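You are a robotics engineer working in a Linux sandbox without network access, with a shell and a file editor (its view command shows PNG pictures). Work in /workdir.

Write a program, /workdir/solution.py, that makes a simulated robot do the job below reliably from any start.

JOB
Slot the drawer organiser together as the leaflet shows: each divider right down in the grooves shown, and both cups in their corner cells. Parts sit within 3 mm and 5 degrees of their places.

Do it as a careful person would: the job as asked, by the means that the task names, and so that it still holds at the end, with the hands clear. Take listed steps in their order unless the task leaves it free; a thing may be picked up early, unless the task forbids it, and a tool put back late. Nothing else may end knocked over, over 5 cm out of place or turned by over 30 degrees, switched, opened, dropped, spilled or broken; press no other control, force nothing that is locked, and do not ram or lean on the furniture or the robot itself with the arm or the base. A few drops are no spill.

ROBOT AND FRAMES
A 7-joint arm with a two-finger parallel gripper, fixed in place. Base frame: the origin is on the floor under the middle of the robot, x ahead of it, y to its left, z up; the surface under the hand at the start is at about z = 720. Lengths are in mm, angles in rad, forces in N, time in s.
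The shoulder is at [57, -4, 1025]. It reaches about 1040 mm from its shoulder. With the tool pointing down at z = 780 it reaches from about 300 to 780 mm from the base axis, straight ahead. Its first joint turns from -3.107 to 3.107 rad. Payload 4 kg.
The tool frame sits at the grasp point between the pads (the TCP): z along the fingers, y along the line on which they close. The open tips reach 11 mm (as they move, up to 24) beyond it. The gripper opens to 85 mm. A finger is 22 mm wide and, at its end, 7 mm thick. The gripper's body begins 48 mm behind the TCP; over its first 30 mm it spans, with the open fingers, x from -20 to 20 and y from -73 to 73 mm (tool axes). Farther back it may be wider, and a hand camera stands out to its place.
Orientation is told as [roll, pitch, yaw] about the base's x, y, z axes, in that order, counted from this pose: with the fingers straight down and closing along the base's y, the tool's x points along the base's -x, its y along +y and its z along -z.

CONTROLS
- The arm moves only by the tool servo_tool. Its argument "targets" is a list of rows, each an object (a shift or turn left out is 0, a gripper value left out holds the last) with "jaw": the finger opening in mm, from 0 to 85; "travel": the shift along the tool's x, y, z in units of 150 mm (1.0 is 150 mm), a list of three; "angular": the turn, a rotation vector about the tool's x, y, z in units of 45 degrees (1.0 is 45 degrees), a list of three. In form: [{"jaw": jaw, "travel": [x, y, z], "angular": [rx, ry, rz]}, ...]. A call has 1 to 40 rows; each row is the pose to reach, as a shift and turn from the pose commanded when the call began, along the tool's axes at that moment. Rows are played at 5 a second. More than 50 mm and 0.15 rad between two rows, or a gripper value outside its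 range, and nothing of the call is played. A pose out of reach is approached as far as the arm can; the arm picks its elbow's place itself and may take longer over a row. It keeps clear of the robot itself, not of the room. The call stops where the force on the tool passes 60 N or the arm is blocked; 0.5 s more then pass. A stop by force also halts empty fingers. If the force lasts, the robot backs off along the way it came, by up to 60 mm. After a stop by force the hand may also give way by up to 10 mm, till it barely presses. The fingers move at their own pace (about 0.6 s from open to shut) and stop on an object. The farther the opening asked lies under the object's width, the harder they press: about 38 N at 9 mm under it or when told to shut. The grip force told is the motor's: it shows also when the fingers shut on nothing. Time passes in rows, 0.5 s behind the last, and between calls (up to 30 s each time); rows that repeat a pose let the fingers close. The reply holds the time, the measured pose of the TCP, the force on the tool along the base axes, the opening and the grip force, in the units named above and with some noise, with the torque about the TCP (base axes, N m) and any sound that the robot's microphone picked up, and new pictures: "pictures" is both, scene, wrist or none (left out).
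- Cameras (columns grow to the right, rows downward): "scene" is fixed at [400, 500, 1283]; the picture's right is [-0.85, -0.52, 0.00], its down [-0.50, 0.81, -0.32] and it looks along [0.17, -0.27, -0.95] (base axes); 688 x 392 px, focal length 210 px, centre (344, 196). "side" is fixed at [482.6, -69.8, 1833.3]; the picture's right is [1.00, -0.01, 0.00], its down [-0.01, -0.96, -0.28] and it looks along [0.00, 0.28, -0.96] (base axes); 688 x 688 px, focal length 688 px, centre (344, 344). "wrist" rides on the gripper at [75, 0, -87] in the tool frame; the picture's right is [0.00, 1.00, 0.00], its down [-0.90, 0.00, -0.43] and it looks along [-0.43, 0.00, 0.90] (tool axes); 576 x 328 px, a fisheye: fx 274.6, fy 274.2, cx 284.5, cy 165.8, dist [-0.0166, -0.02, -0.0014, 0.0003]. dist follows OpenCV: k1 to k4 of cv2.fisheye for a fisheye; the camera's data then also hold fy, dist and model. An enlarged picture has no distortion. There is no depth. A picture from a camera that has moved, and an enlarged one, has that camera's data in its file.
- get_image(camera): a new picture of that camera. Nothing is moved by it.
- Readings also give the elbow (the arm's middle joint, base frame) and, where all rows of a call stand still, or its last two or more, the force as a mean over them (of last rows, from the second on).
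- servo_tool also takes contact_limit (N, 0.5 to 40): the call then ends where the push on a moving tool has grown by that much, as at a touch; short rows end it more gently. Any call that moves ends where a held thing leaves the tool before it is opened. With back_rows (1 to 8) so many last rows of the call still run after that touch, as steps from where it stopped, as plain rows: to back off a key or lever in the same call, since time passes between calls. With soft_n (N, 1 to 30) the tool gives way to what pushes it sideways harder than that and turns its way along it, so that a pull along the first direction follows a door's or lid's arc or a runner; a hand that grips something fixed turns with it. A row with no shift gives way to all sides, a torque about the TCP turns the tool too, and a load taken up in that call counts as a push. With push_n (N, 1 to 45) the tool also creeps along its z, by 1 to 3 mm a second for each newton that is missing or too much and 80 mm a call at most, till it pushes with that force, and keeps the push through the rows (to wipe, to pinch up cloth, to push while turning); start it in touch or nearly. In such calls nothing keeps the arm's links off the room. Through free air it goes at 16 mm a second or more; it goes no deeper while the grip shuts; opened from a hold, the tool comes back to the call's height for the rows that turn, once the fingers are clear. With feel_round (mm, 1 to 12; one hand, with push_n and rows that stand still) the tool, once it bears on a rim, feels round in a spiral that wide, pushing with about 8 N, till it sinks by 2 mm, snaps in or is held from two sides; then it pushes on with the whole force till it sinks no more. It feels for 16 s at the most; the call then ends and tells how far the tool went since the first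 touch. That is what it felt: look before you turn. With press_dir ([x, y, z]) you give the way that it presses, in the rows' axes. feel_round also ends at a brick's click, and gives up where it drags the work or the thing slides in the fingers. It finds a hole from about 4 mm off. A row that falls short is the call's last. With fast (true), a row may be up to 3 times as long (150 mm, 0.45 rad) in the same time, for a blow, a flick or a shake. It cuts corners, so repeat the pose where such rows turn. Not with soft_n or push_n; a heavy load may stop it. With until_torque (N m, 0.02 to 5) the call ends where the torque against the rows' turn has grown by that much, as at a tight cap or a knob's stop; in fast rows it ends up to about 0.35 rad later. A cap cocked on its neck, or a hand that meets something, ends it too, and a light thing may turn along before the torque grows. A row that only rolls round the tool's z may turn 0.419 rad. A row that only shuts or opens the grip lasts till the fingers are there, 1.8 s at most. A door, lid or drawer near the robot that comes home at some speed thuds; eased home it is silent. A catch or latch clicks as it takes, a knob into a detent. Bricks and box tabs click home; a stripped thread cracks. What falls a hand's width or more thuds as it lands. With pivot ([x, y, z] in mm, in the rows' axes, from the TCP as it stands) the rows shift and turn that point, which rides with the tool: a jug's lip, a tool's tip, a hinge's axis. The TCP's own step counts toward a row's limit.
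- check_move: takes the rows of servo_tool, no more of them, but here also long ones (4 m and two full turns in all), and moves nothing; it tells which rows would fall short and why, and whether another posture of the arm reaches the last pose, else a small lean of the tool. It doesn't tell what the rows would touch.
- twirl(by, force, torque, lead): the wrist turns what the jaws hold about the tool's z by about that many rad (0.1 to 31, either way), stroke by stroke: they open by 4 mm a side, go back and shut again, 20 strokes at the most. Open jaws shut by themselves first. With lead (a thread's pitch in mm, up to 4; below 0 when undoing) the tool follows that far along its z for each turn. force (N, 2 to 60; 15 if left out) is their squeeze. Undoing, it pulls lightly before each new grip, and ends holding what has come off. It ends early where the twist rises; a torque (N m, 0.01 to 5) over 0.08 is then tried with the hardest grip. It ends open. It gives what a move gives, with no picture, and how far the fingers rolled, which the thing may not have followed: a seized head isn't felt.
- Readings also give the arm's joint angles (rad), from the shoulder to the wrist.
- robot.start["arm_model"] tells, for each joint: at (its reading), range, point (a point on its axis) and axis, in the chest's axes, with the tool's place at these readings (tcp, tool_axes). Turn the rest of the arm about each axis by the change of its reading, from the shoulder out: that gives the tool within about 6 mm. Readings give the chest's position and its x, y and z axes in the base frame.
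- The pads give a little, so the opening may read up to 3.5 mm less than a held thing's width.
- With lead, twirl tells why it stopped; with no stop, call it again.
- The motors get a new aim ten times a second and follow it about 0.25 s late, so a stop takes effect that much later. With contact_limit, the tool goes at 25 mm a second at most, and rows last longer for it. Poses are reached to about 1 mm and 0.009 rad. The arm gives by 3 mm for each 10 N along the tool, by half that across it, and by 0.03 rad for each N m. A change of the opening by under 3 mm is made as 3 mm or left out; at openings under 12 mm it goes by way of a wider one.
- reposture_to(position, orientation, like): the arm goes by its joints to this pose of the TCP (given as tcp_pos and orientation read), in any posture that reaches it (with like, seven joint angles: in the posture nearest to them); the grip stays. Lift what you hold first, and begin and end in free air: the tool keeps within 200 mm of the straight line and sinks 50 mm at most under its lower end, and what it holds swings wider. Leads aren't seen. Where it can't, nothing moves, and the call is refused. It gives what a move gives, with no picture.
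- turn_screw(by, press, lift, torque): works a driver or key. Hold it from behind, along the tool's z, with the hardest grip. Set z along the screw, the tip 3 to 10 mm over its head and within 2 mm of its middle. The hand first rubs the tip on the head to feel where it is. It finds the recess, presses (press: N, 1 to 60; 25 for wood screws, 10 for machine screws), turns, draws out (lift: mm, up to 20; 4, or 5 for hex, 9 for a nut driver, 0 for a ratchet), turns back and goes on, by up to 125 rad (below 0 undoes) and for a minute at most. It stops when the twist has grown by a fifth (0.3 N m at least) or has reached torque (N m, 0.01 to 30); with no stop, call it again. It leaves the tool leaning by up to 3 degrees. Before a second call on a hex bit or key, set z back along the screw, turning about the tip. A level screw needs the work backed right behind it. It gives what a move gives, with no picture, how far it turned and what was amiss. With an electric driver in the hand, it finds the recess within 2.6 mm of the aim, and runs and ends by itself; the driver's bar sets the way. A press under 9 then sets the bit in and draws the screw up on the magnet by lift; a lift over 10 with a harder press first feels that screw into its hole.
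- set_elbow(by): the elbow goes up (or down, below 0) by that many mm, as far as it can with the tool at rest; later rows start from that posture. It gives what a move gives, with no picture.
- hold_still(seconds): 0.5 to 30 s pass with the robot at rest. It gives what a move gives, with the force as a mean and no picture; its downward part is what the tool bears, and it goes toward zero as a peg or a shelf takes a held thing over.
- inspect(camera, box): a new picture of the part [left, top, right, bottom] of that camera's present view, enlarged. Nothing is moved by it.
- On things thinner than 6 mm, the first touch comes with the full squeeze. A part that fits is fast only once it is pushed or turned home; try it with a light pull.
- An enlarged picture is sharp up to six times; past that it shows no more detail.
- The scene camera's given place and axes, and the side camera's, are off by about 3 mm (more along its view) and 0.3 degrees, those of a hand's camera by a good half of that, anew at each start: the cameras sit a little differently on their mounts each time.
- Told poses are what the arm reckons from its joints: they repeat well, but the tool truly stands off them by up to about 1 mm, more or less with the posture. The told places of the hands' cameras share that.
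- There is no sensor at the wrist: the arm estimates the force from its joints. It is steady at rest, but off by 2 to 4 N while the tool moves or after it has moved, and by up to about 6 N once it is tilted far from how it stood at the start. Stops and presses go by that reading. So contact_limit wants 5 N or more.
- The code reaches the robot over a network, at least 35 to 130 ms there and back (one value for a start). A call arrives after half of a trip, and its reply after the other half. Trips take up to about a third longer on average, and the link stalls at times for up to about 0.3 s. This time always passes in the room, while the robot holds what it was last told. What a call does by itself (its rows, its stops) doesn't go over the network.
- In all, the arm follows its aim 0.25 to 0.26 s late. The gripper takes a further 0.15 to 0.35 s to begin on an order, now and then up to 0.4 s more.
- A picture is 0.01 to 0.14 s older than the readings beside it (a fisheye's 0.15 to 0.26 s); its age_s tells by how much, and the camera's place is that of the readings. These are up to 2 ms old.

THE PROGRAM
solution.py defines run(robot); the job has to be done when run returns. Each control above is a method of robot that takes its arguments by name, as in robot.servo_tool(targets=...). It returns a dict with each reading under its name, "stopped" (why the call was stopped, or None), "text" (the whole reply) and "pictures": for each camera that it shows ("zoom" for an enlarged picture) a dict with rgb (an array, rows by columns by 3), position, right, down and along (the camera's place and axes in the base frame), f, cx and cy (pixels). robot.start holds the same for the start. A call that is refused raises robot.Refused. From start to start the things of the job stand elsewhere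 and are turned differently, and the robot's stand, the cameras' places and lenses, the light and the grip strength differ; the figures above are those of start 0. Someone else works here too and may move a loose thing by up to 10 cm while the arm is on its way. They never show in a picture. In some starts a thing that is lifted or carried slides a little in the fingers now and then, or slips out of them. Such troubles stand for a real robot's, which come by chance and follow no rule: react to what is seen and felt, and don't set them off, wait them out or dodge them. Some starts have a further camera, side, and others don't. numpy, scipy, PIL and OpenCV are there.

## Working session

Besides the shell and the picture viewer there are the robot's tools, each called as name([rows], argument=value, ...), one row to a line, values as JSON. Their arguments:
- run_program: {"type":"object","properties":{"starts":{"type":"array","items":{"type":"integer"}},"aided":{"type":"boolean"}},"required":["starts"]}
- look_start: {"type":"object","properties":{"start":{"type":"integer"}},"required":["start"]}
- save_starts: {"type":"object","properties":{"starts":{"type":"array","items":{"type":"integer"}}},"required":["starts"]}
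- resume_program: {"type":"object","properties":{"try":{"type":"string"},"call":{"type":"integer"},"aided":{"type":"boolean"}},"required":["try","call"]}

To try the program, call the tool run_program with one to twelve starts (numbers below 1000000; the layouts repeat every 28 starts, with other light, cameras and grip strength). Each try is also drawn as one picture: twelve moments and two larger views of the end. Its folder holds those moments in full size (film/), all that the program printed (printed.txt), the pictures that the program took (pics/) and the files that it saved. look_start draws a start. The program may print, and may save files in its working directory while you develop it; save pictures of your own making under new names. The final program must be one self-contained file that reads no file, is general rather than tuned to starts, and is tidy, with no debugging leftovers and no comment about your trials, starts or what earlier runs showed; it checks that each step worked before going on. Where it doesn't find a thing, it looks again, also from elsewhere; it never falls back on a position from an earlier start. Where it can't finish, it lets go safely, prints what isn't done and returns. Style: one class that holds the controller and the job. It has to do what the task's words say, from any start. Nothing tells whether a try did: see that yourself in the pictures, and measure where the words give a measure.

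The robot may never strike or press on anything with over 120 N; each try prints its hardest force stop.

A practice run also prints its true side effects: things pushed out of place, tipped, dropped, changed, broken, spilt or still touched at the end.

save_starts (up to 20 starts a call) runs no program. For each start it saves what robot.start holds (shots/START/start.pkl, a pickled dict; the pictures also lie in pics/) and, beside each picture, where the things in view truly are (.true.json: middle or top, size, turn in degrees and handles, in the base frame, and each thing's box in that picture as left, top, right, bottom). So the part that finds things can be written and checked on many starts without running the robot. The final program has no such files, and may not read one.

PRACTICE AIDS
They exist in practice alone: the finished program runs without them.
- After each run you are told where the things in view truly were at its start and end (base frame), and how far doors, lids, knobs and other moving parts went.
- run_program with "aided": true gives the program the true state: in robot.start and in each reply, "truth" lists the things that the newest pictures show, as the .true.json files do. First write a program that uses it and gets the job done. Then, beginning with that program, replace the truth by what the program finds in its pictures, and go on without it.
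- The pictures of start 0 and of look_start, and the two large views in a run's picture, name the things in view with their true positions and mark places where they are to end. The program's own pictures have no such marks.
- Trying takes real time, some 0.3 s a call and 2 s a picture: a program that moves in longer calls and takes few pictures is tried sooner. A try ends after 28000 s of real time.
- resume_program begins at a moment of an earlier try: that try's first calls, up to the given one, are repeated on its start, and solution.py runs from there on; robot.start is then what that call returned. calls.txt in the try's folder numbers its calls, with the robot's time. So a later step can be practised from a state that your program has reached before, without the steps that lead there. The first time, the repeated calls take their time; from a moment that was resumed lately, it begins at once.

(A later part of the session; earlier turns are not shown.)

View /workdir/v/side1.png

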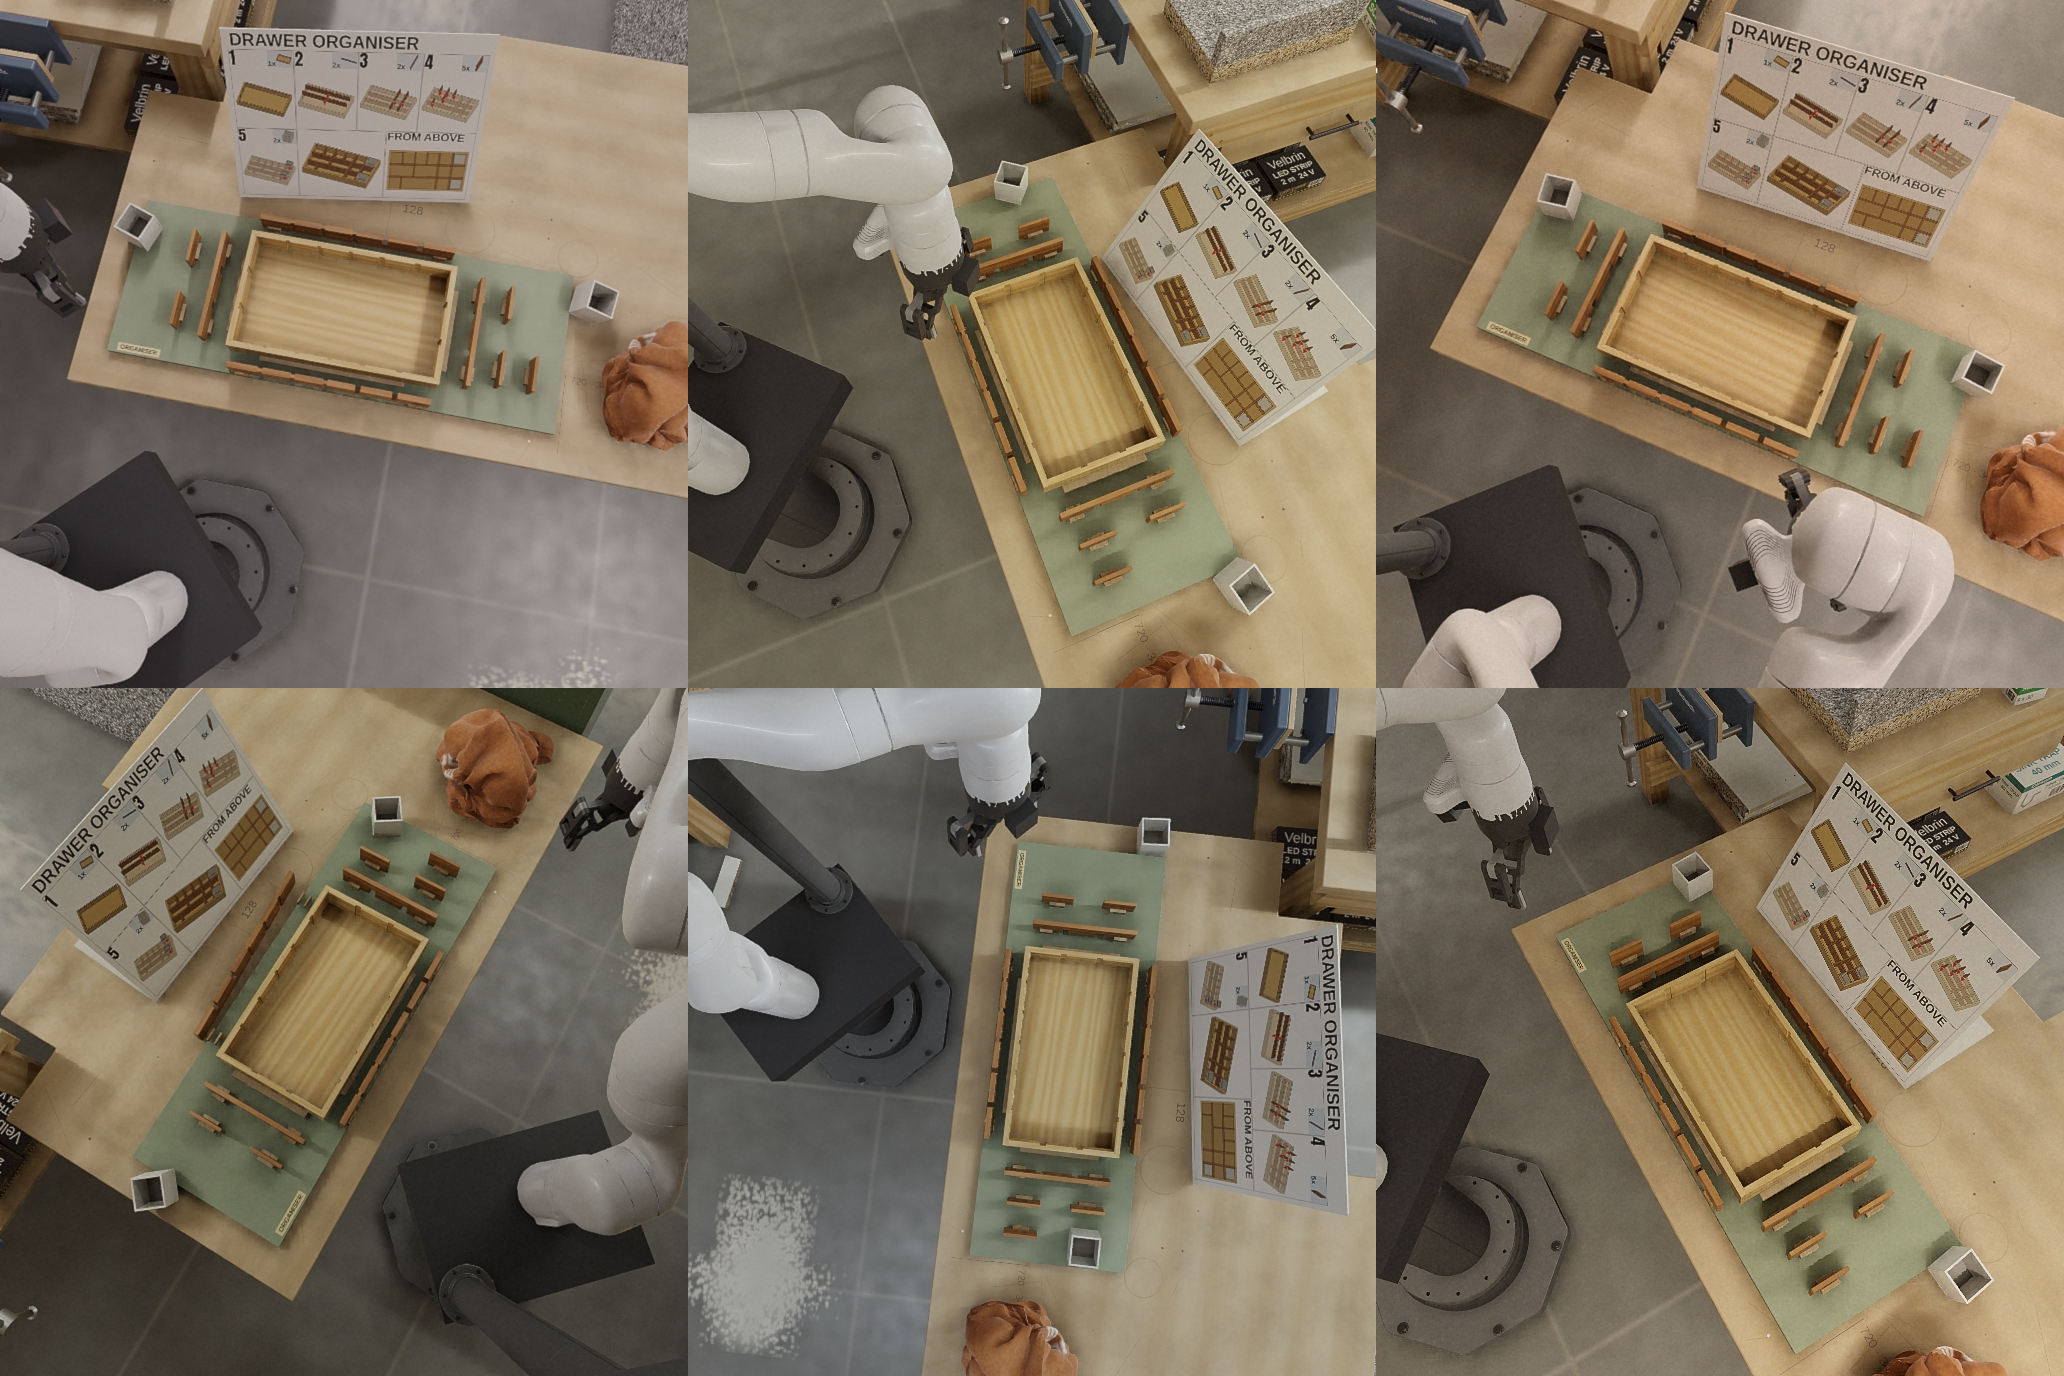

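View /workdir/v/side3.png

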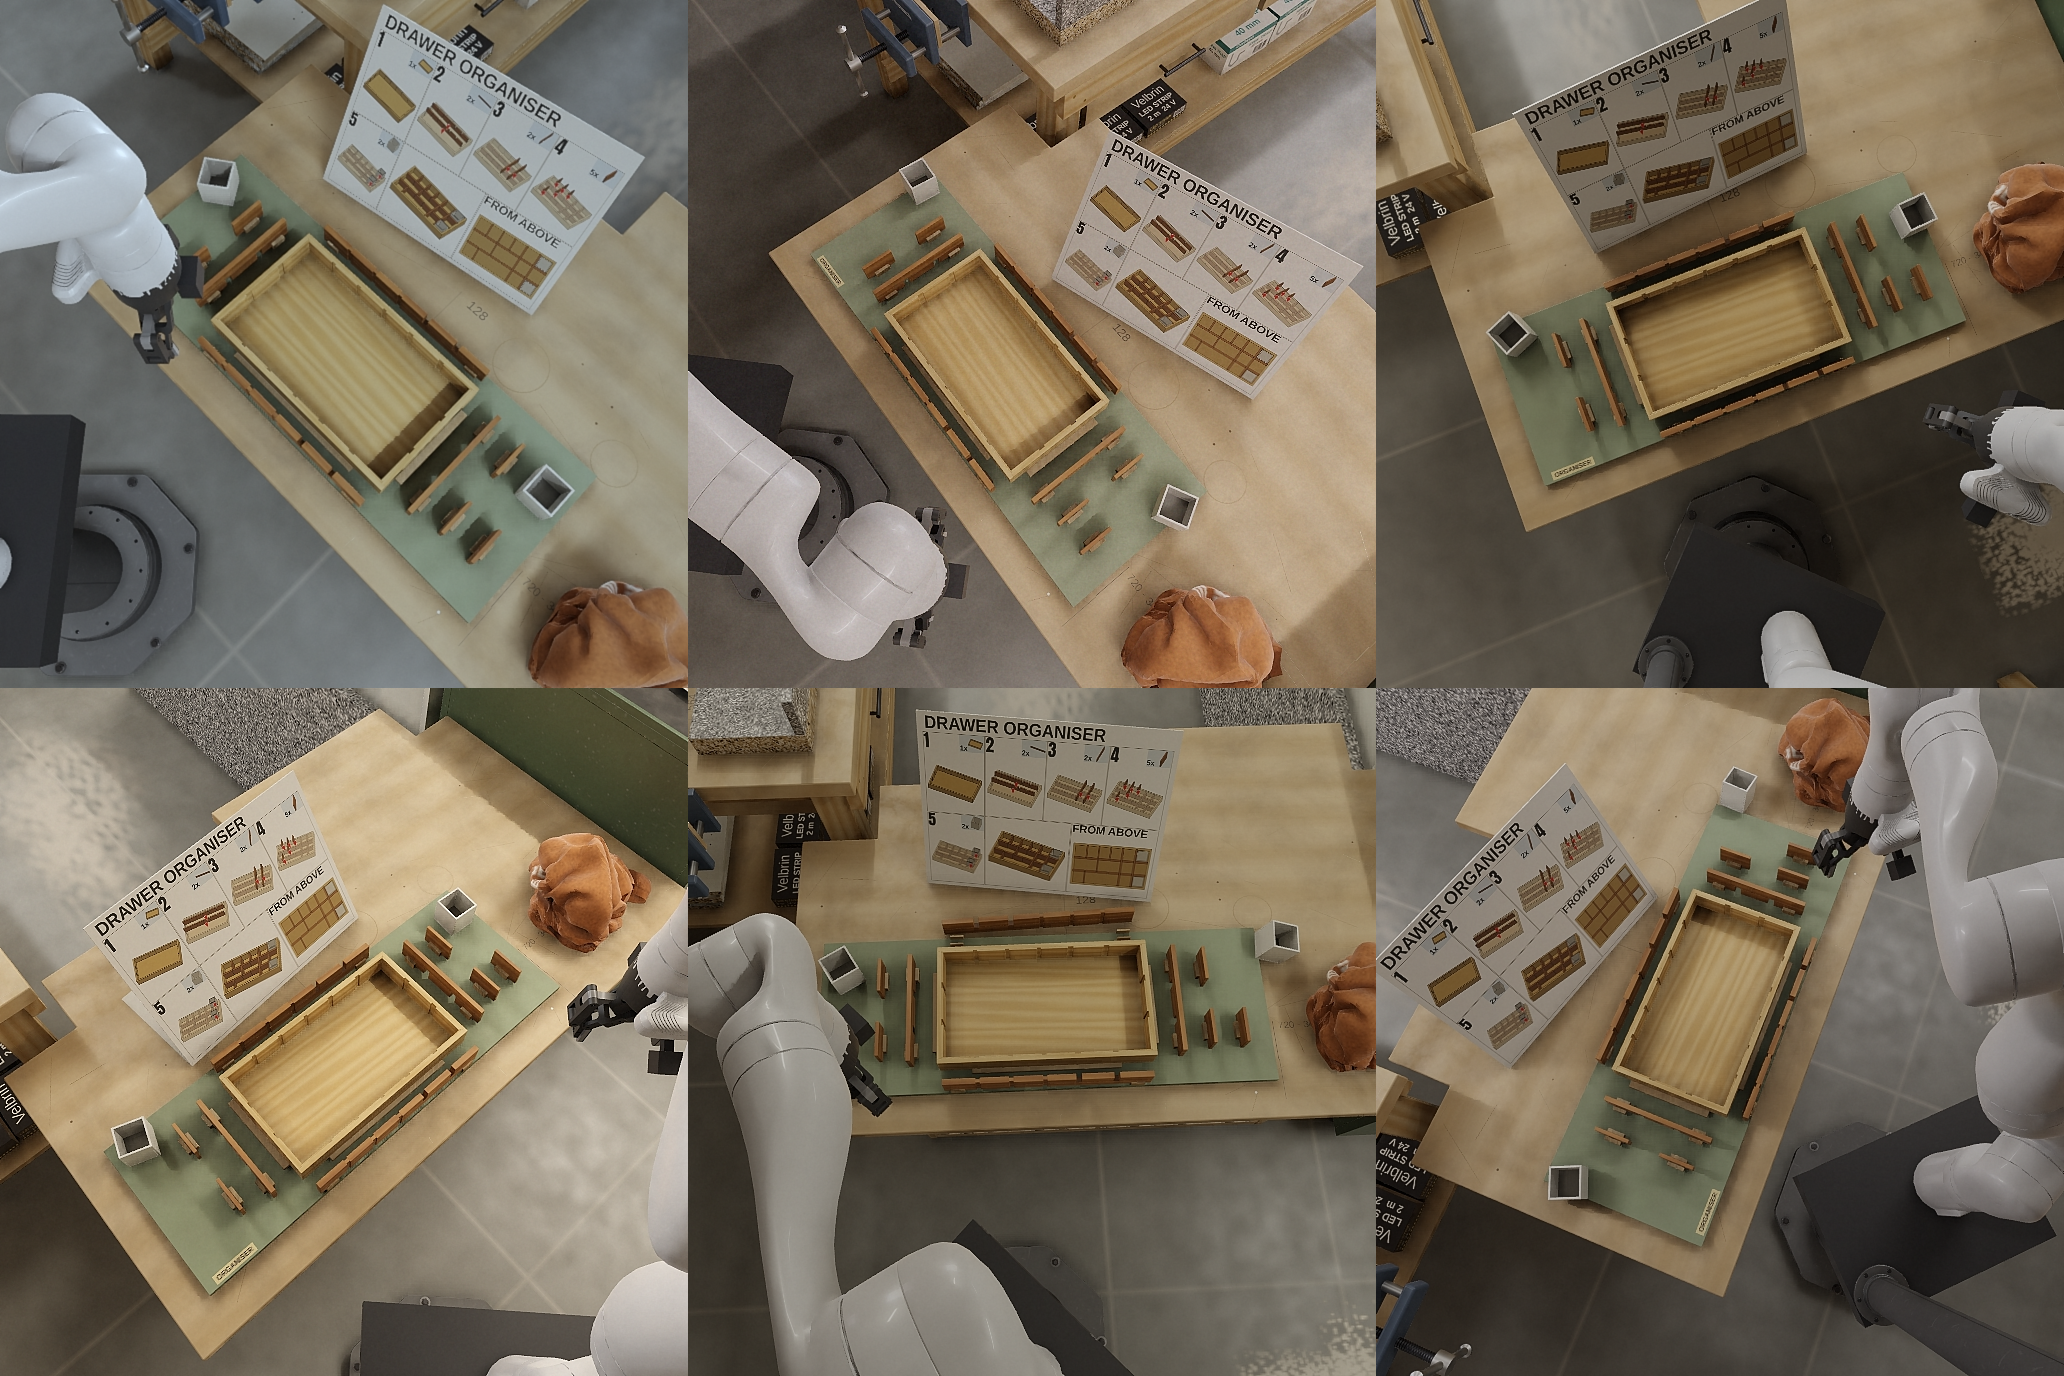

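View /workdir/v/side2.png

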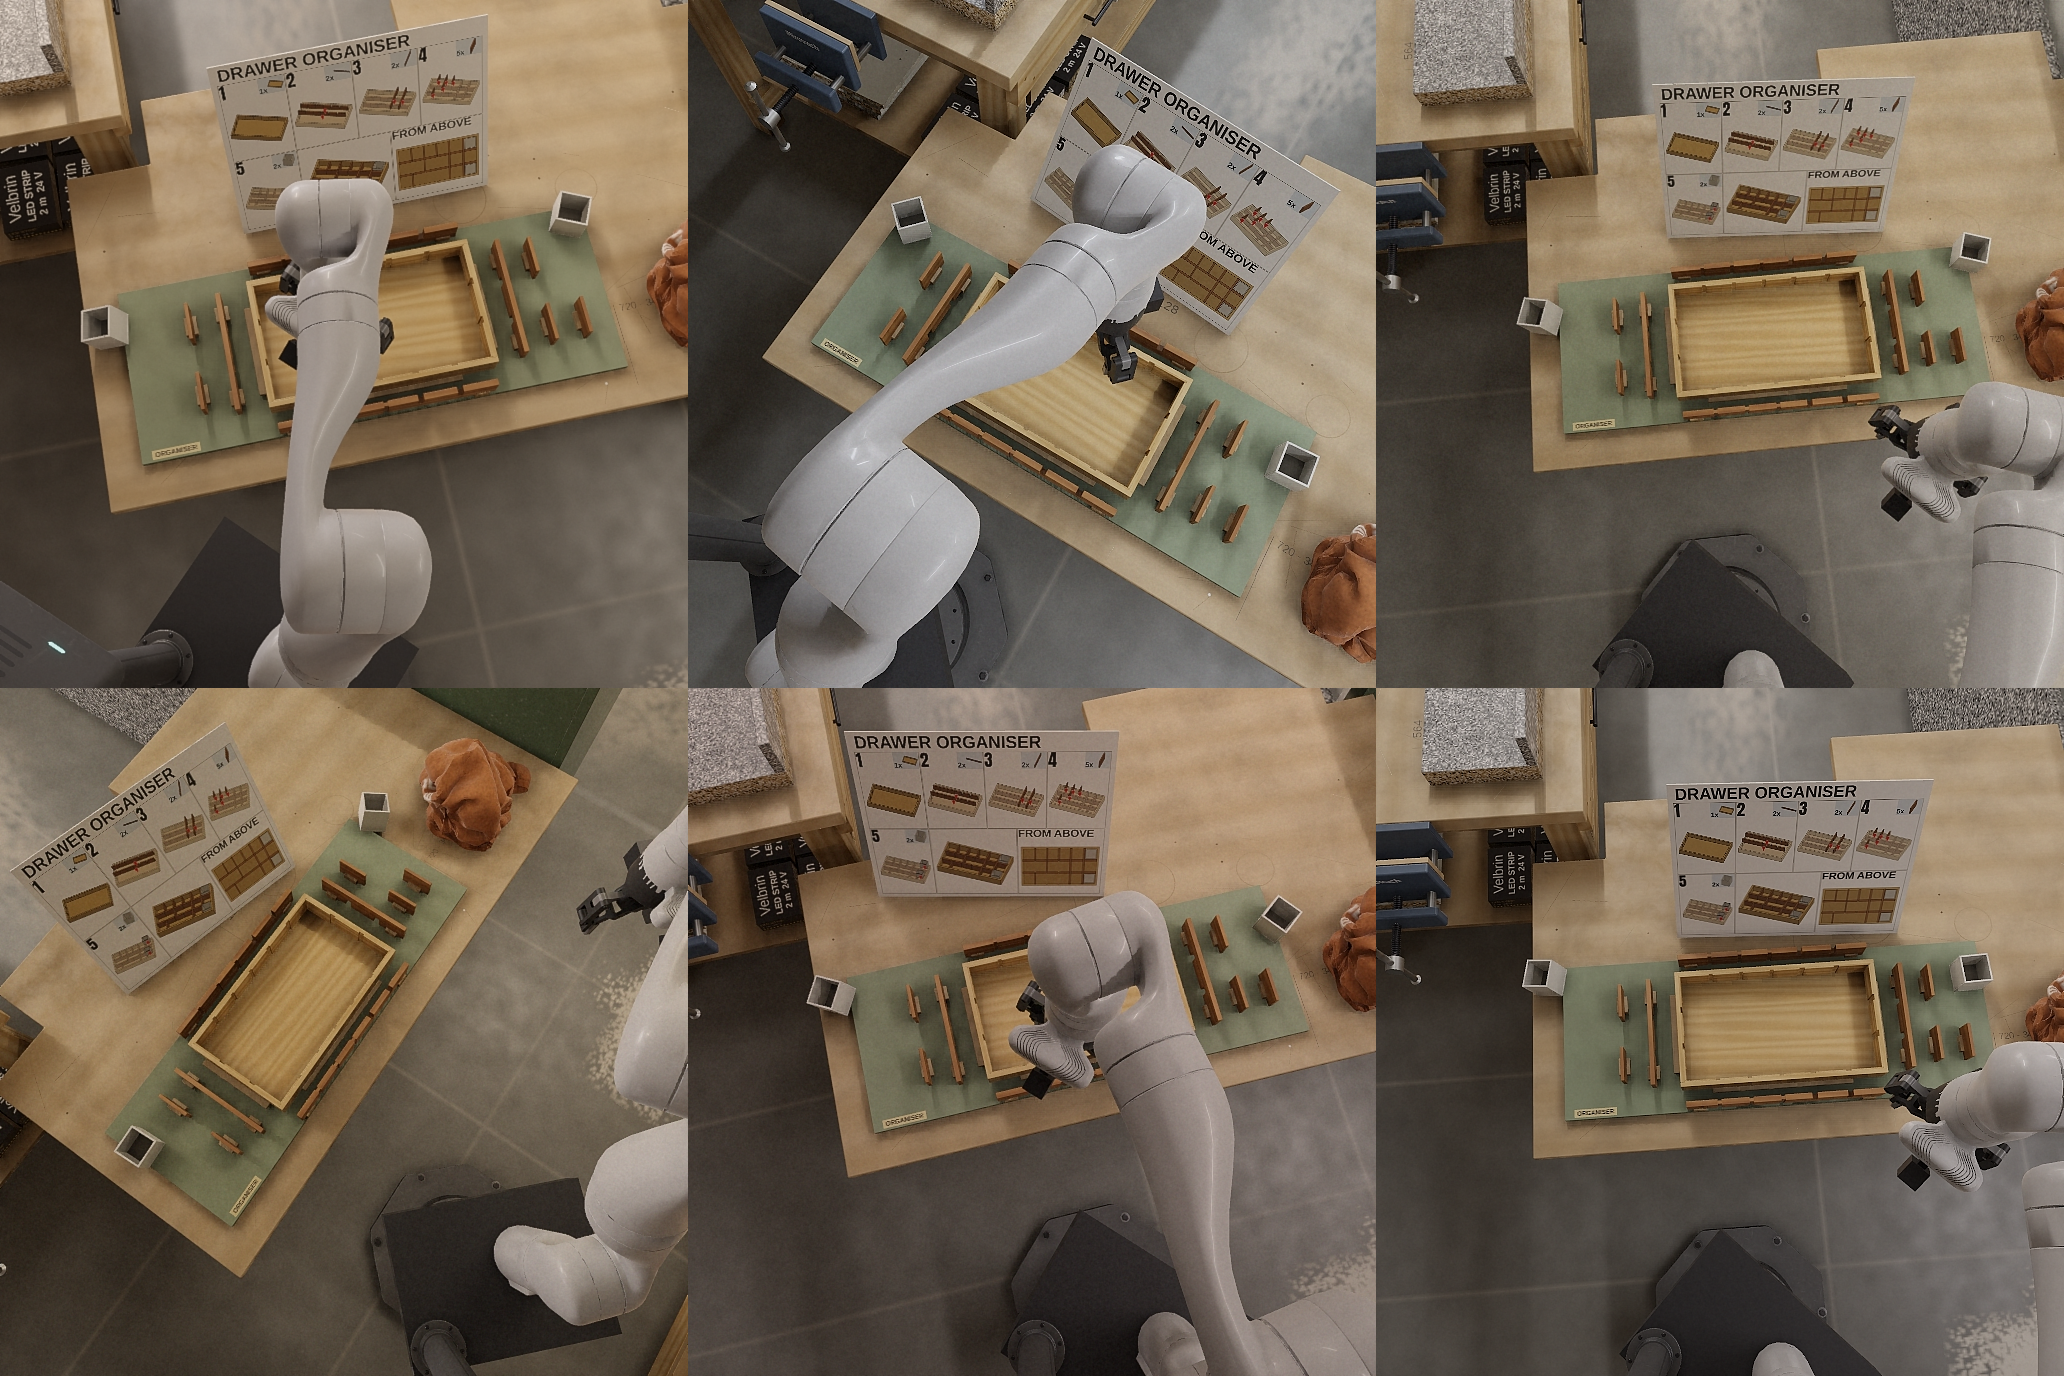

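```bash
cd /workdir; mkdir -p dev; cat > dev/base.py <<'E'
import numpy as np, pickle, time
from scipy.spatial.transform import Rotation as Rot
R0=np.diag([-1.,1.,-1.])
def rot_of(o): return Rot.from_euler('xyz',o).as_matrix()@R0
def down(yaw): return Rot.from_euler('z',yaw).as_matrix()@R0
class B:
    def __init__(s,robot):
        s.r=robot; s.last=robot.start; s.p=np.array(robot.start['tcp_pos'],float); s.R=rot_of(robot.start['orientation']); s.n=0; s.log=[]
    def go(s,p=None,R=None,jaw=None,step=40,astep=0.13,hold=1,**kw):
        p=s.p if p is None else np.array(p,float); R=s.R if R is None else R
        while True:
            d=s.R.T@(p-s.p); w=Rot.from_matrix(s.R.T@R).as_rotvec()
            n=max(1,int(np.ceil(max(np.linalg.norm(d)/step,np.linalg.norm(w)/astep))))
            m=min(n,40-hold)
            rows=[]
            for i in list(range(1,m+1))+[m]*hold:
                row={'travel':list(d*i/n/150),'angular':list(w*i/n/(np.pi/4))}
                if jaw is not None: row['jaw']=float(jaw)
                rows.append(row)
            r=s.r.servo_tool(targets=rows,**kw); s.last=r
            s.p=s.p+s.R@d*m/n; s.R=s.R@Rot.from_rotvec(w*m/n).as_matrix()
            if r['stopped'] or m==n: break
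        print('go',np.round(p,1),'->',r['tcp_pos'],r['orientation'],r['wrist_force'],r['finger_gap'],r['stopped'],np.round(r['joint angles'],2))
        if r['stopped']:
            print(r['text'])
            s.p=np.array(r['tcp_pos'],float); s.R=rot_of(r['orientation'])
        return r
    def keep(s,name,r):
        pickle.dump(r,open(name+'.pkl','wb'))
        return r
E
cat > dev/ex1.py <<'E'
def run(robot):
    b=B(robot)
    tr=[t for t in robot.start['truth'] if 'cross' in t['name']]
    print(robot.start['truth'][:2])
    c=np.array([569.,229.5,0]); a=-np.pi/4
    U=np.array([np.cos(a),np.sin(a),0]); V=np.array([-np.sin(a),np.cos(a),0]); Z=np.array([0,0,1.])
    P=lambda u,v,z:c+u*U+v*V+z*Z
    b.keep('leaf',robot.inspect(camera='side',box=[378,125,478,205]))
    b.keep('leaf2',robot.inspect(camera='side',box=[230,40,500,205]))
    # camera on the robot's side of the hand, looking along +V
    Rv=down(np.pi/4); Ru=down(-np.pi/4)
    b.go(P(0,-60,1000),Rv)
    r=b.keep('a',robot.get_image(camera='wrist')); print(r['text']); print(r.keys())
    r=b.keep('a_z',robot.inspect(camera='wrist',box=[144,40,432,240])); print(r['text']); print({k:v for k,v in r['pictures']['zoom'].items() if k!='rgb'}, r['pictures']['zoom']['rgb'].shape)
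    b.go(P(0,-110,830),Rv)
    b.keep('b',robot.get_image(camera='wrist'))
    b.go(P(0,60,830),Rv)
    b.keep('c',robot.get_image(camera='wrist'))
    b.keep('c_z',robot.inspect(camera='wrist',box=[200,120,370,290]))
    b.go(P(130,0,840),Ru)
    b.keep('d',robot.get_image(camera='wrist'))
    b.keep('d_z',robot.inspect(camera='wrist',box=[200,120,400,290]))
    b.go(P(230,0,830),Ru)
    b.keep('e',robot.get_image(camera='wrist'))
    b.go(P(-250,0,830),Ru)
    b.keep('f',robot.get_image(camera='wrist'))
E
cat dev/base.py dev/ex1.py > solution.py
```

```text
(no output)
```

run_program(starts=[6], aided=true)

```text
start 6: the program ran to its end; ended at 15 s after 17 calls; force stops 0; side effects: none; picture: runs/004_start6/film.png
truly, at the start (base frame, mm): long divider middle [474.0, 135.0, 752.0], turned -45.0 degrees; cross divider middle [408.0, 391.0, 752.0], turned -45.0 degrees; square cup middle [355.0, 554.0, 759.0], turned 26.0 degrees; long divider middle [664.0, 324.0, 752.0], turned -45.0 degrees; cross divider middle [730.0, 68.0, 752.0], turned -45.0 degrees; square cup middle [933.0, -4.0, 752.0], turned 126.0 degrees; short divider middle [414.0, 470.0, 752.0], turned -45.0 degrees; short divider middle [332.0, 389.0, 752.0], turned -45.0 degrees; short divider middle [810.0, 74.0, 752.0], turned -45.0 degrees; short divider middle [728.0, -7.0, 752.0], turned -45.0 degrees; short divider middle [767.0, -46.0, 752.0], turned -45.0 degrees
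truly, at the end (base frame, mm): long divider middle [474.0, 135.0, 752.0], turned -45.0 degrees; cross divider middle [408.0, 391.0, 752.0], turned -45.0 degrees; square cup middle [355.0, 554.0, 759.0], turned 26.0 degrees; long divider middle [664.0, 324.0, 752.0], turned -45.0 degrees; cross divider middle [730.0, 68.0, 752.0], turned -45.0 degrees; square cup middle [933.0, -4.0, 752.0], turned 126.0 degrees; short divider middle [414.0, 470.0, 752.0], turned -45.0 degrees; short divider middle [332.0, 389.0, 752.0], turned -45.0 degrees; short divider middle [810.0, 74.0, 752.0], turned -45.0 degrees; short divider middle [728.0, -7.0, 752.0], turned -45.0 degrees; short divider middle [767.0, -46.0, 752.0], turned -45.0 degrees; bamboo drawer tray middle [569.0, 230.0, 754.0], turned -45.0 degrees; organiser kit board middle [569.0, 230.0, 732.0], turned -45.0 degrees; organiser leaflet middle [764.0, 474.0, 853.0], turned -36.0 degrees
[{'name': 'long divider', 'centre': [474.0, 135.0, 752.0], 'size': [345.0, 10.0, 40.0], 'yaw': -45.0, 'tilt': 0, 'foot_top_z': [732.0, 772.0]}, {'name': 'cross divider', 'centre': [408.0, 391.0, 752.0], 'size': [8.0, 192.0, 40.0], 'yaw': -45.0, 'tilt': 0, 'foot_top_z': [732.0, 772.0]}]
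go [ 526.6  187.1 1000. ] -> [526.8, 187.3, 1000.1] [0.0, 0.002, 0.785] [-0.2, 0.5, -0.1] 85.2 None [-0.17  0.72 -1.08  1.32  0.63  1.45  3.06]
taken
dict_keys(['stopped', 'text', 'taken', 'truth', 'pictures'])
1.63 times; it has an f, cx and cy of its own
{'position': array([ 473.7,  134.6, 1087.8]), 'right': array([-0.7083,  0.7059, -0.001 ]), 'down': array([0.6375, 0.6402, 0.4286]), 'along': array([ 0.3032,  0.303 , -0.9035]), 'f': 448.4, 'cx': 278.8, 'cy': 344.7, 'age_s': 0.193} (576, 576, 3)
go [491.2 151.7 830. ] -> [490.6, 151.5, 829.5] [-0.002, 0.002, 0.785] [0.2, 0.9, -0.2] 85.2 None [-0.26  0.88 -1.01  1.75  0.87  1.03  2.84]
go [611.4 271.9 830. ] -> [611.1, 272.4, 830.0] [0.0, 0.003, 0.785] [-0.7, -0.6, -0.2] 85.2 None [ 0.09  1.11 -0.94  1.09  0.85  1.31  3.  ]
go [660.9 137.6 840. ] -> [661.0, 137.5, 840.4] [-0.002, 0.004, -0.787] [-1.0, 0.0, -0.7] 85.2 None [-0.05  1.01 -0.66  1.08  0.58  1.23  1.79]
go [731.6  66.9 830. ] -> [731.8, 67.2, 829.3] [-0.002, 0.004, -0.786] [-0.3, -1.2, -1.2] 85.2 None [-0.09  1.16 -0.64  0.73  0.59  1.38  2.02]
go [392.2 406.3 830. ] -> [391.7, 406.4, 830.5] [-0.003, 0.002, -0.784] [-0.2, 0.4, 0.1] 85.2 None [ 0.52  0.84 -0.64  1.5   0.56  0.99  1.04]
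```

```bash
cd /workdir; ls -R runs/004_start6 | head -60; cat runs/004_start6/calls.txt; cat runs/004_start6/pics/*zoom*.json
```

```text
runs/004_start6:
a.pkl
a_z.pkl
b.pkl
c.pkl
c_z.pkl
calls.txt
d.pkl
d_z.pkl
e.pkl
f.pkl
film
film.png
leaf.pkl
leaf2.pkl
pics
printed.txt
solution.py

runs/004_start6/film:
00_0s.png
01_0s.png
02_5s.png
03_5s.png
04_5s.png
05_5s.png
06_11s.png
07_11s.png
08_11s.png
09_11s.png
10_15s.png
11_15s.png

runs/004_start6/pics:
000_scene.json
000_scene.png
000_side.json
000_side.png
000_wrist.json
000_wrist.png
001_zoom.json
001_zoom.png
002_zoom.json
002_zoom.png
004_wrist.json
004_wrist.png
005_zoom.json
005_zoom.png
008_wrist.json
008_wrist.png
010_wrist.json
010_wrist.png
011_zoom.json
011_zoom.png
014_wrist.json
014_wrist.png
015_zoom.json
015_zoom.png
017_wrist.json
017_wrist.png
1 0.1 s inspect
2 0.1 s inspect
3 3.4 s servo_tool
4 3.4 s get_image
5 3.4 s inspect
6 5.2 s servo_tool
7 5.3 s get_image
8 7.2 s servo_tool
9 7.2 s get_image
10 7.3 s inspect
11 10.7 s servo_tool
12 10.7 s get_image
13 10.8 s inspect
14 12.1 s servo_tool
15 12.2 s get_image
16 15.3 s servo_tool
17 15.4 s get_image
{"position": [398.8, -23.8, 1839.4], "right": [0.8255, -0.5645, 0.0], "down": [-0.551, -0.8057, -0.2175], "along": [0.1227, 0.1795, -0.9761], "f": 4495.3, "cx": -233.9, "cy": 1575.5, "age_s": 0.063}{"position": [398.8, -23.8, 1839.4], "right": [0.8255, -0.5645, 0.0], "down": [-0.551, -0.8057, -0.2175], "along": [0.1227, 0.1795, -0.9761], "f": 1664.9, "cx": 290.5, "cy": 876.6, "age_s": 0.066}{"position": [473.7, 134.6, 1087.8], "right": [-0.7083, 0.7059, -0.001], "down": [0.6375, 0.6402, 0.4286], "along": [0.3032, 0.303, -0.9035], "f": 448.4, "cx": 278.8, "cy": 344.7, "age_s": 0.193}{"position": [558.5, 219.6, 918.1], "right": [-0.7079, 0.7063, -0.0008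], "down": [0.6383, 0.6403, 0.4272], "along": [0.3023, 0.3019, -0.9041], "f": 827.7, "cx": 286.0, "cy": 149.6, "age_s": 0.195}{"position": [608.5, 190.9, 928.1], "right": [0.7071, 0.7071, -0.0027], "down": [0.6399, -0.6383, 0.4279], "along": [0.3008, -0.3043, -0.9038], "f": 689.2, "cx": 238.1, "cy": 168.2, "age_s": 0.185}
```

View /workdir/runs/004_start6/film.png

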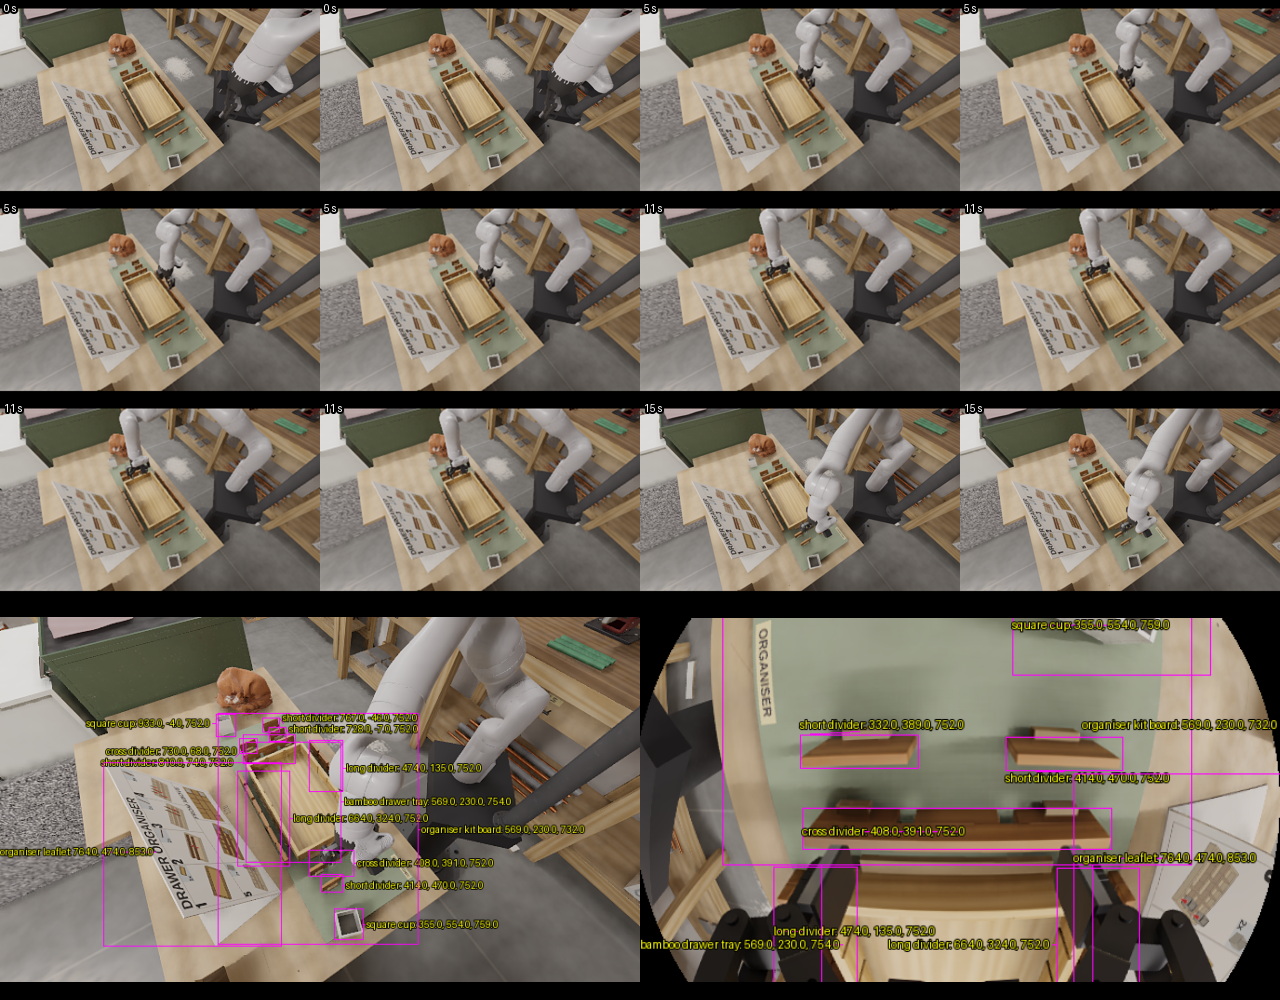

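```bash
cd /workdir; cat > dev/sheet.py <<'E'
import sys
from PIL import Image
def sheet(out,files,cols=2,scale=1.0):
    ims=[Image.open(f).convert('RGB') for f in files]
    ims=[i.resize((int(i.width*scale),int(i.height*scale)),Image.LANCZOS) if scale!=1 else i for i in ims]
    w=max(i.width for i in ims); rows=[ims[k:k+cols] for k in range(0,len(ims),cols)]
    H=sum(max(i.height for i in r) for r in rows); W=Image.new('RGB',(w*cols,H)); y=0
    for r in rows:
        for k,i in enumerate(r): W.paste(i,(k*w,y))
        y+=max(i.height for i in r)
    W.save(out)
if __name__=='__main__': sheet(sys.argv[1],sys.argv[4:],int(sys.argv[2]),float(sys.argv[3]))
E
P=runs/004_start6/pics; python3 dev/sheet.py v/a.png 2 1 $P/001_zoom.png $P/002_zoom.png; python3 dev/sheet.py v/b.png 2 1.3 $P/004_wrist.png $P/008_wrist.png $P/010_wrist.png $P/014_wrist.png $P/011_zoom.png $P/015_zoom.png
```

```text
(no output)
```

View /workdir/v/a.png

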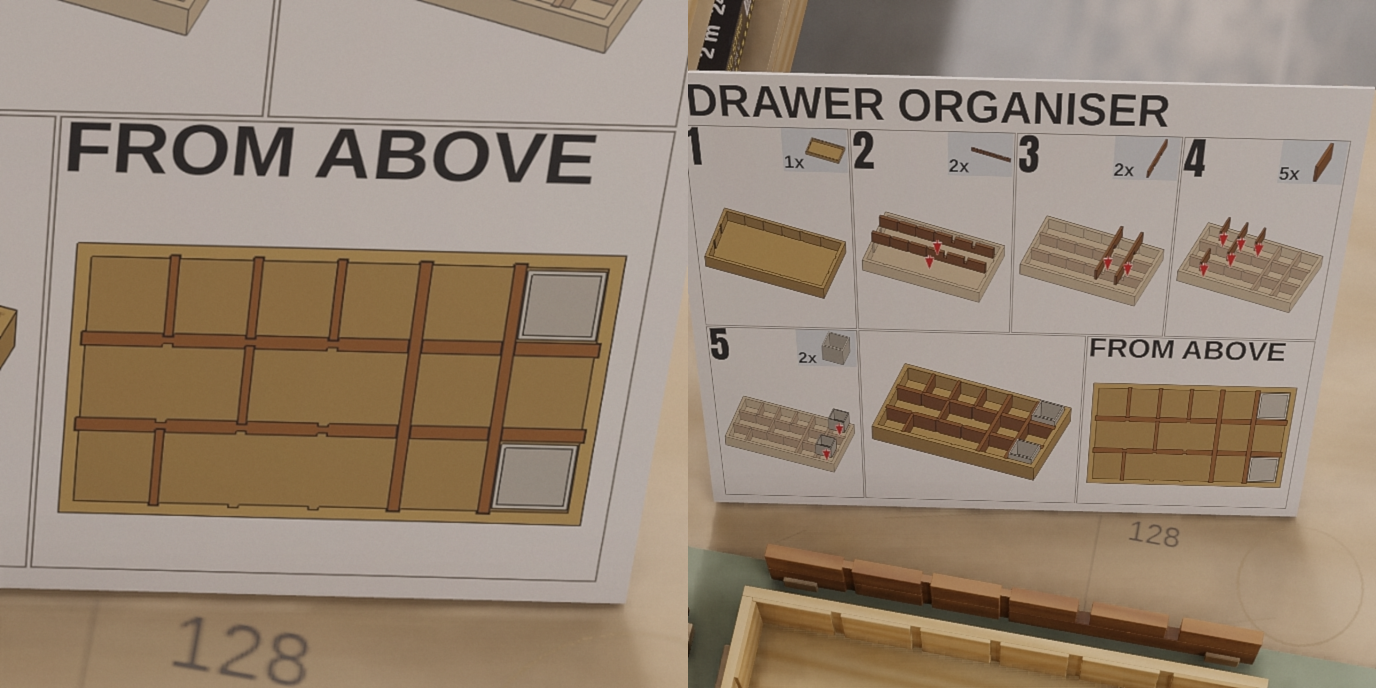

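View /workdir/v/b.png

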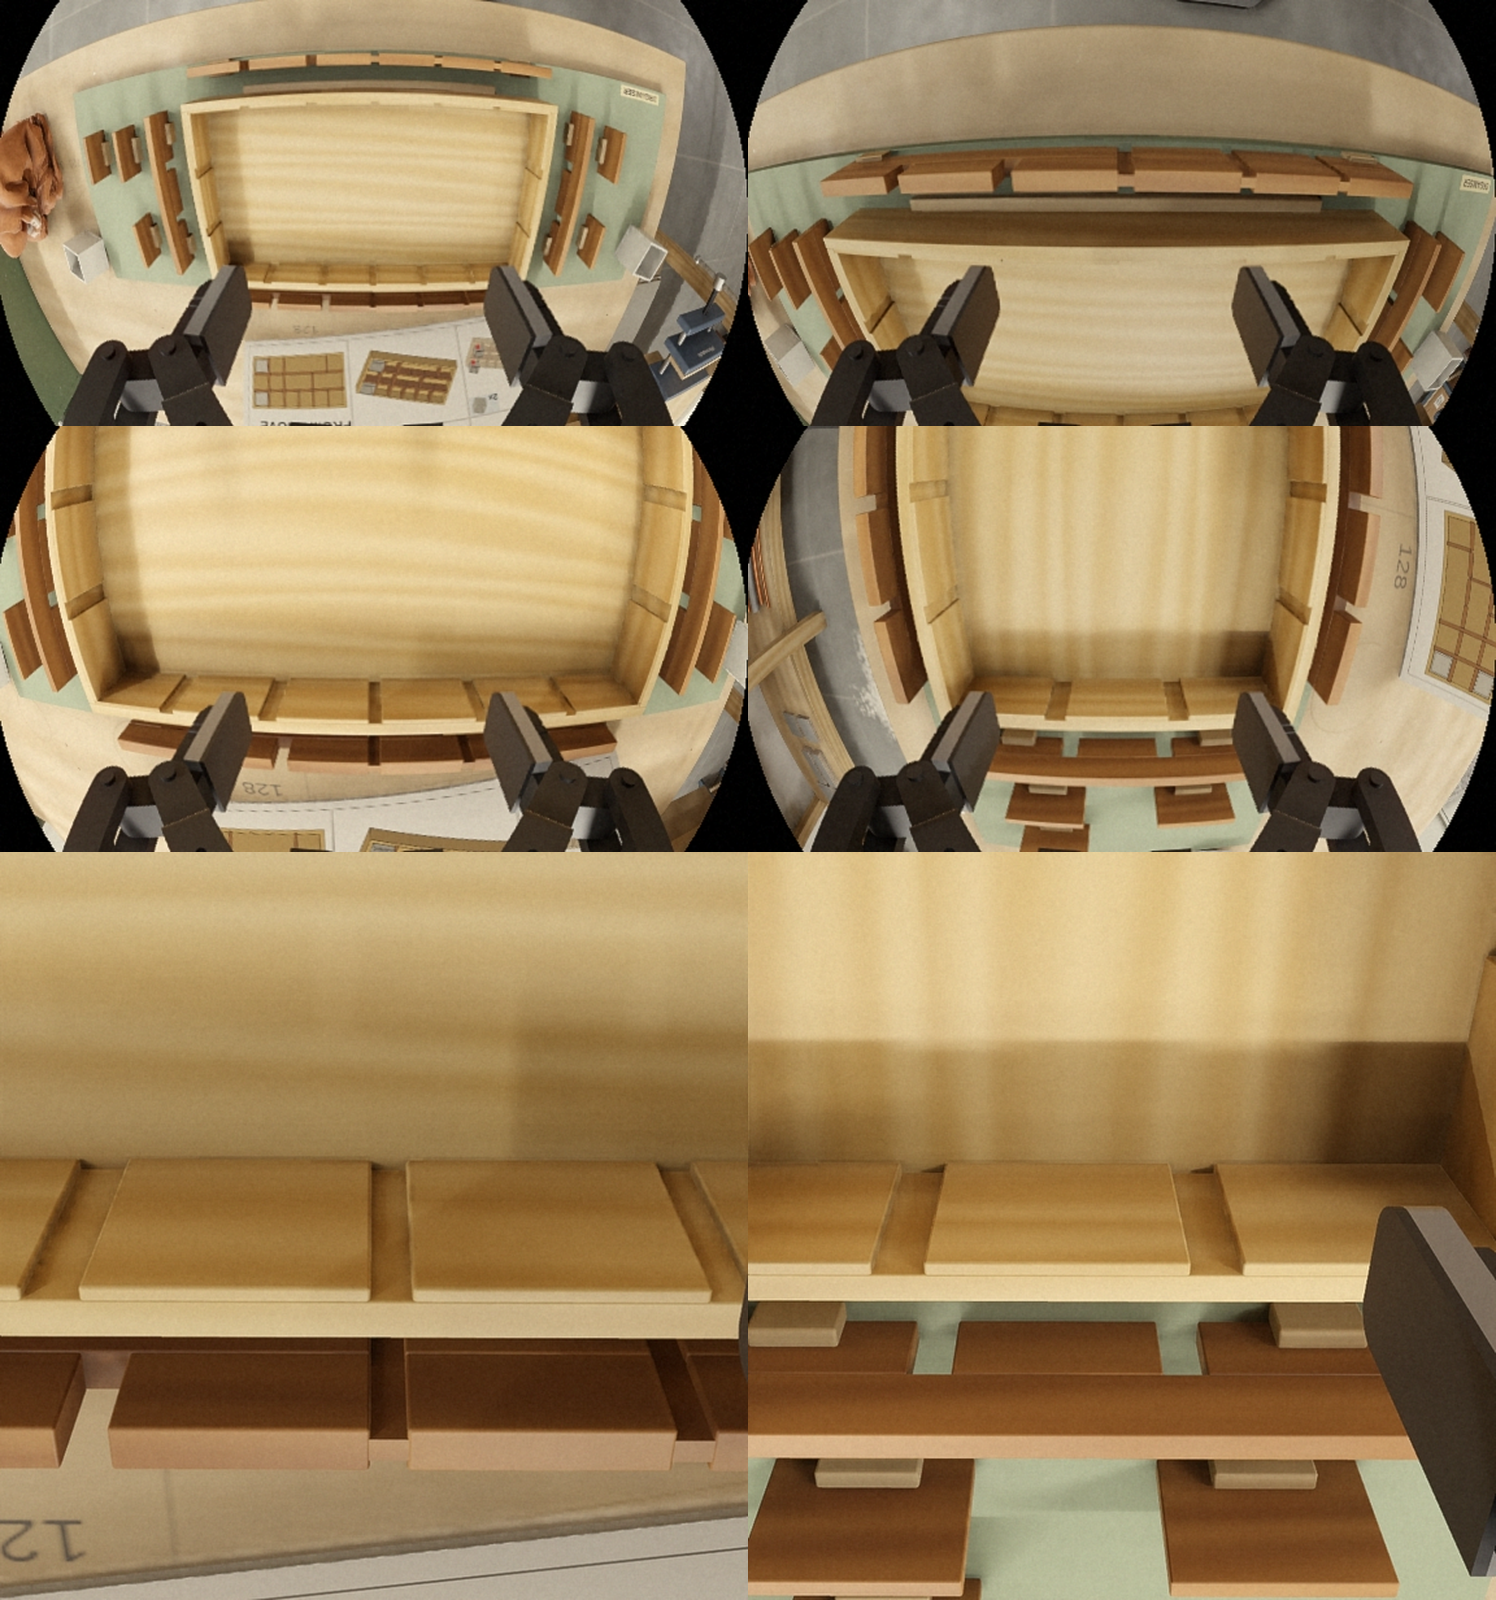

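```bash
cd /workdir; cat > dev/ex2.py <<'E'
def run(robot):
    b=B(robot)
    c=np.array([569.22,229.81,0]); a=-np.pi/4
    U=np.array([np.cos(a),np.sin(a),0]); V=np.array([-np.sin(a),np.cos(a),0]); Z=np.array([0,0,1.])
    P=lambda u,v,z:c+u*U+v*V+z*Z
    def look(name,u,v,h,yaw,half=130):
        # camera straight above (u,v), at height h
        R=down(yaw); p=P(u,v,h)-R@np.array([75,0,-87.])
        b.go(p,R,pictures='none')
        b.keep(name,robot.get_image(camera='wrist'))
        b.keep(name+'_z',robot.inspect(camera='wrist',box=[284-half,0,284+half,min(2*half,200)]))
    yu=-np.pi/4; yv=-3*np.pi/4
    b.go(P(-100,0,950),down(yu),pictures='none')
    look('t1',-200,0,900,yu)
    look('t2',-290,0,900,yu)
    look('t3',-135,100,900,yu)
    look('t4',-20,100,900,yu)
    look('t5',100,100,900,yu)
    look('t6',150,0,900,yu)
    look('t7',100,-110,900,yu)
    look('t8',-130,-110,900,yu)
    look('s1',-90,-85,900,yv)
    look('s2',90,-85,900,yv)
    look('s3',-200,50,900,yv)
    look('s4',200,50,900,yv)
    b.go(P(0,0,950),down(yv),pictures='none')
    b.keep('o1',robot.get_image(camera='wrist'))
    b.go(P(-350,50,850),down(yv),pictures='none')
    b.keep('cup1',robot.get_image(camera='wrist'))
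    b.keep('cup1_z',robot.inspect(camera='wrist',box=[200,30,420,250]))
E
cat dev/base.py dev/ex2.py > solution.py
cat > dev/vis.py <<'E'
import numpy as np, cv2, pickle
def project(pic,X):
    X=np.asarray(X,float)-pic['position']
    x,y,z=X@pic['right'],X@pic['down'],X@pic['along']
    if 'dist' in pic:
        r=np.hypot(x,y)+1e-9; t=np.arctan2(r,z); k=pic['dist']; t2=t*t
        d=t*(1+t2*(k[0]+t2*(k[1]+t2*(k[2]+t2*k[3]))))
        return np.stack([pic['cx']+pic['f']*d*x/r,pic['cy']+pic['fy']*d*y/r],-1)
    return np.stack([pic['cx']+pic['f']*x/z,pic['cy']+pic['f']*y/z],-1)
a=-np.pi/4
U=np.array([np.cos(a),np.sin(a),0]); V=np.array([-np.sin(a),np.cos(a),0]); Z=np.array([0,0,1.])
def ortho(pic,c,u0,u1,v0,v1,z,k=8,grid=10):
    u=u0+np.arange(int((u1-u0)*k))/k; v=v1-np.arange(int((v1-v0)*k))/k
    X=np.array([c[0],c[1],z])+u[None,:,None]*U+v[:,None,None]*V
    q=project(pic,X).astype(np.float32)
    im=cv2.remap(pic['rgb'],q[...,0],q[...,1],cv2.INTER_CUBIC)
    if grid:
        for x in np.arange(np.ceil(u0),u1):
            X=int(round((x-u0)*k)); L=14 if x%10==0 else 8 if x%5==0 else 4
            if k>=4 or x%5==0: cv2.line(im,(X,0),(X,L),(0,0,255),1)
            if x%grid==0: cv2.putText(im,'%d'%x,(X-10,26),0,0.4,(0,0,255))
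        for y in np.arange(np.ceil(v0),v1):
            Y=int(round((v1-y)*k)); L=14 if y%10==0 else 8 if y%5==0 else 4
            if k>=4 or y%5==0: cv2.line(im,(0,Y),(L,Y),(0,0,255),1)
            if y%grid==0: cv2.putText(im,'%d'%y,(16,Y+4),0,0.4,(0,0,255))
    return im
def load(f):
    r=pickle.load(open(f,'rb')); return list(r['pictures'].values())[0]
def save(f,im): cv2.imwrite(f,im[...,::-1])
E
```

```text
(no output)
```

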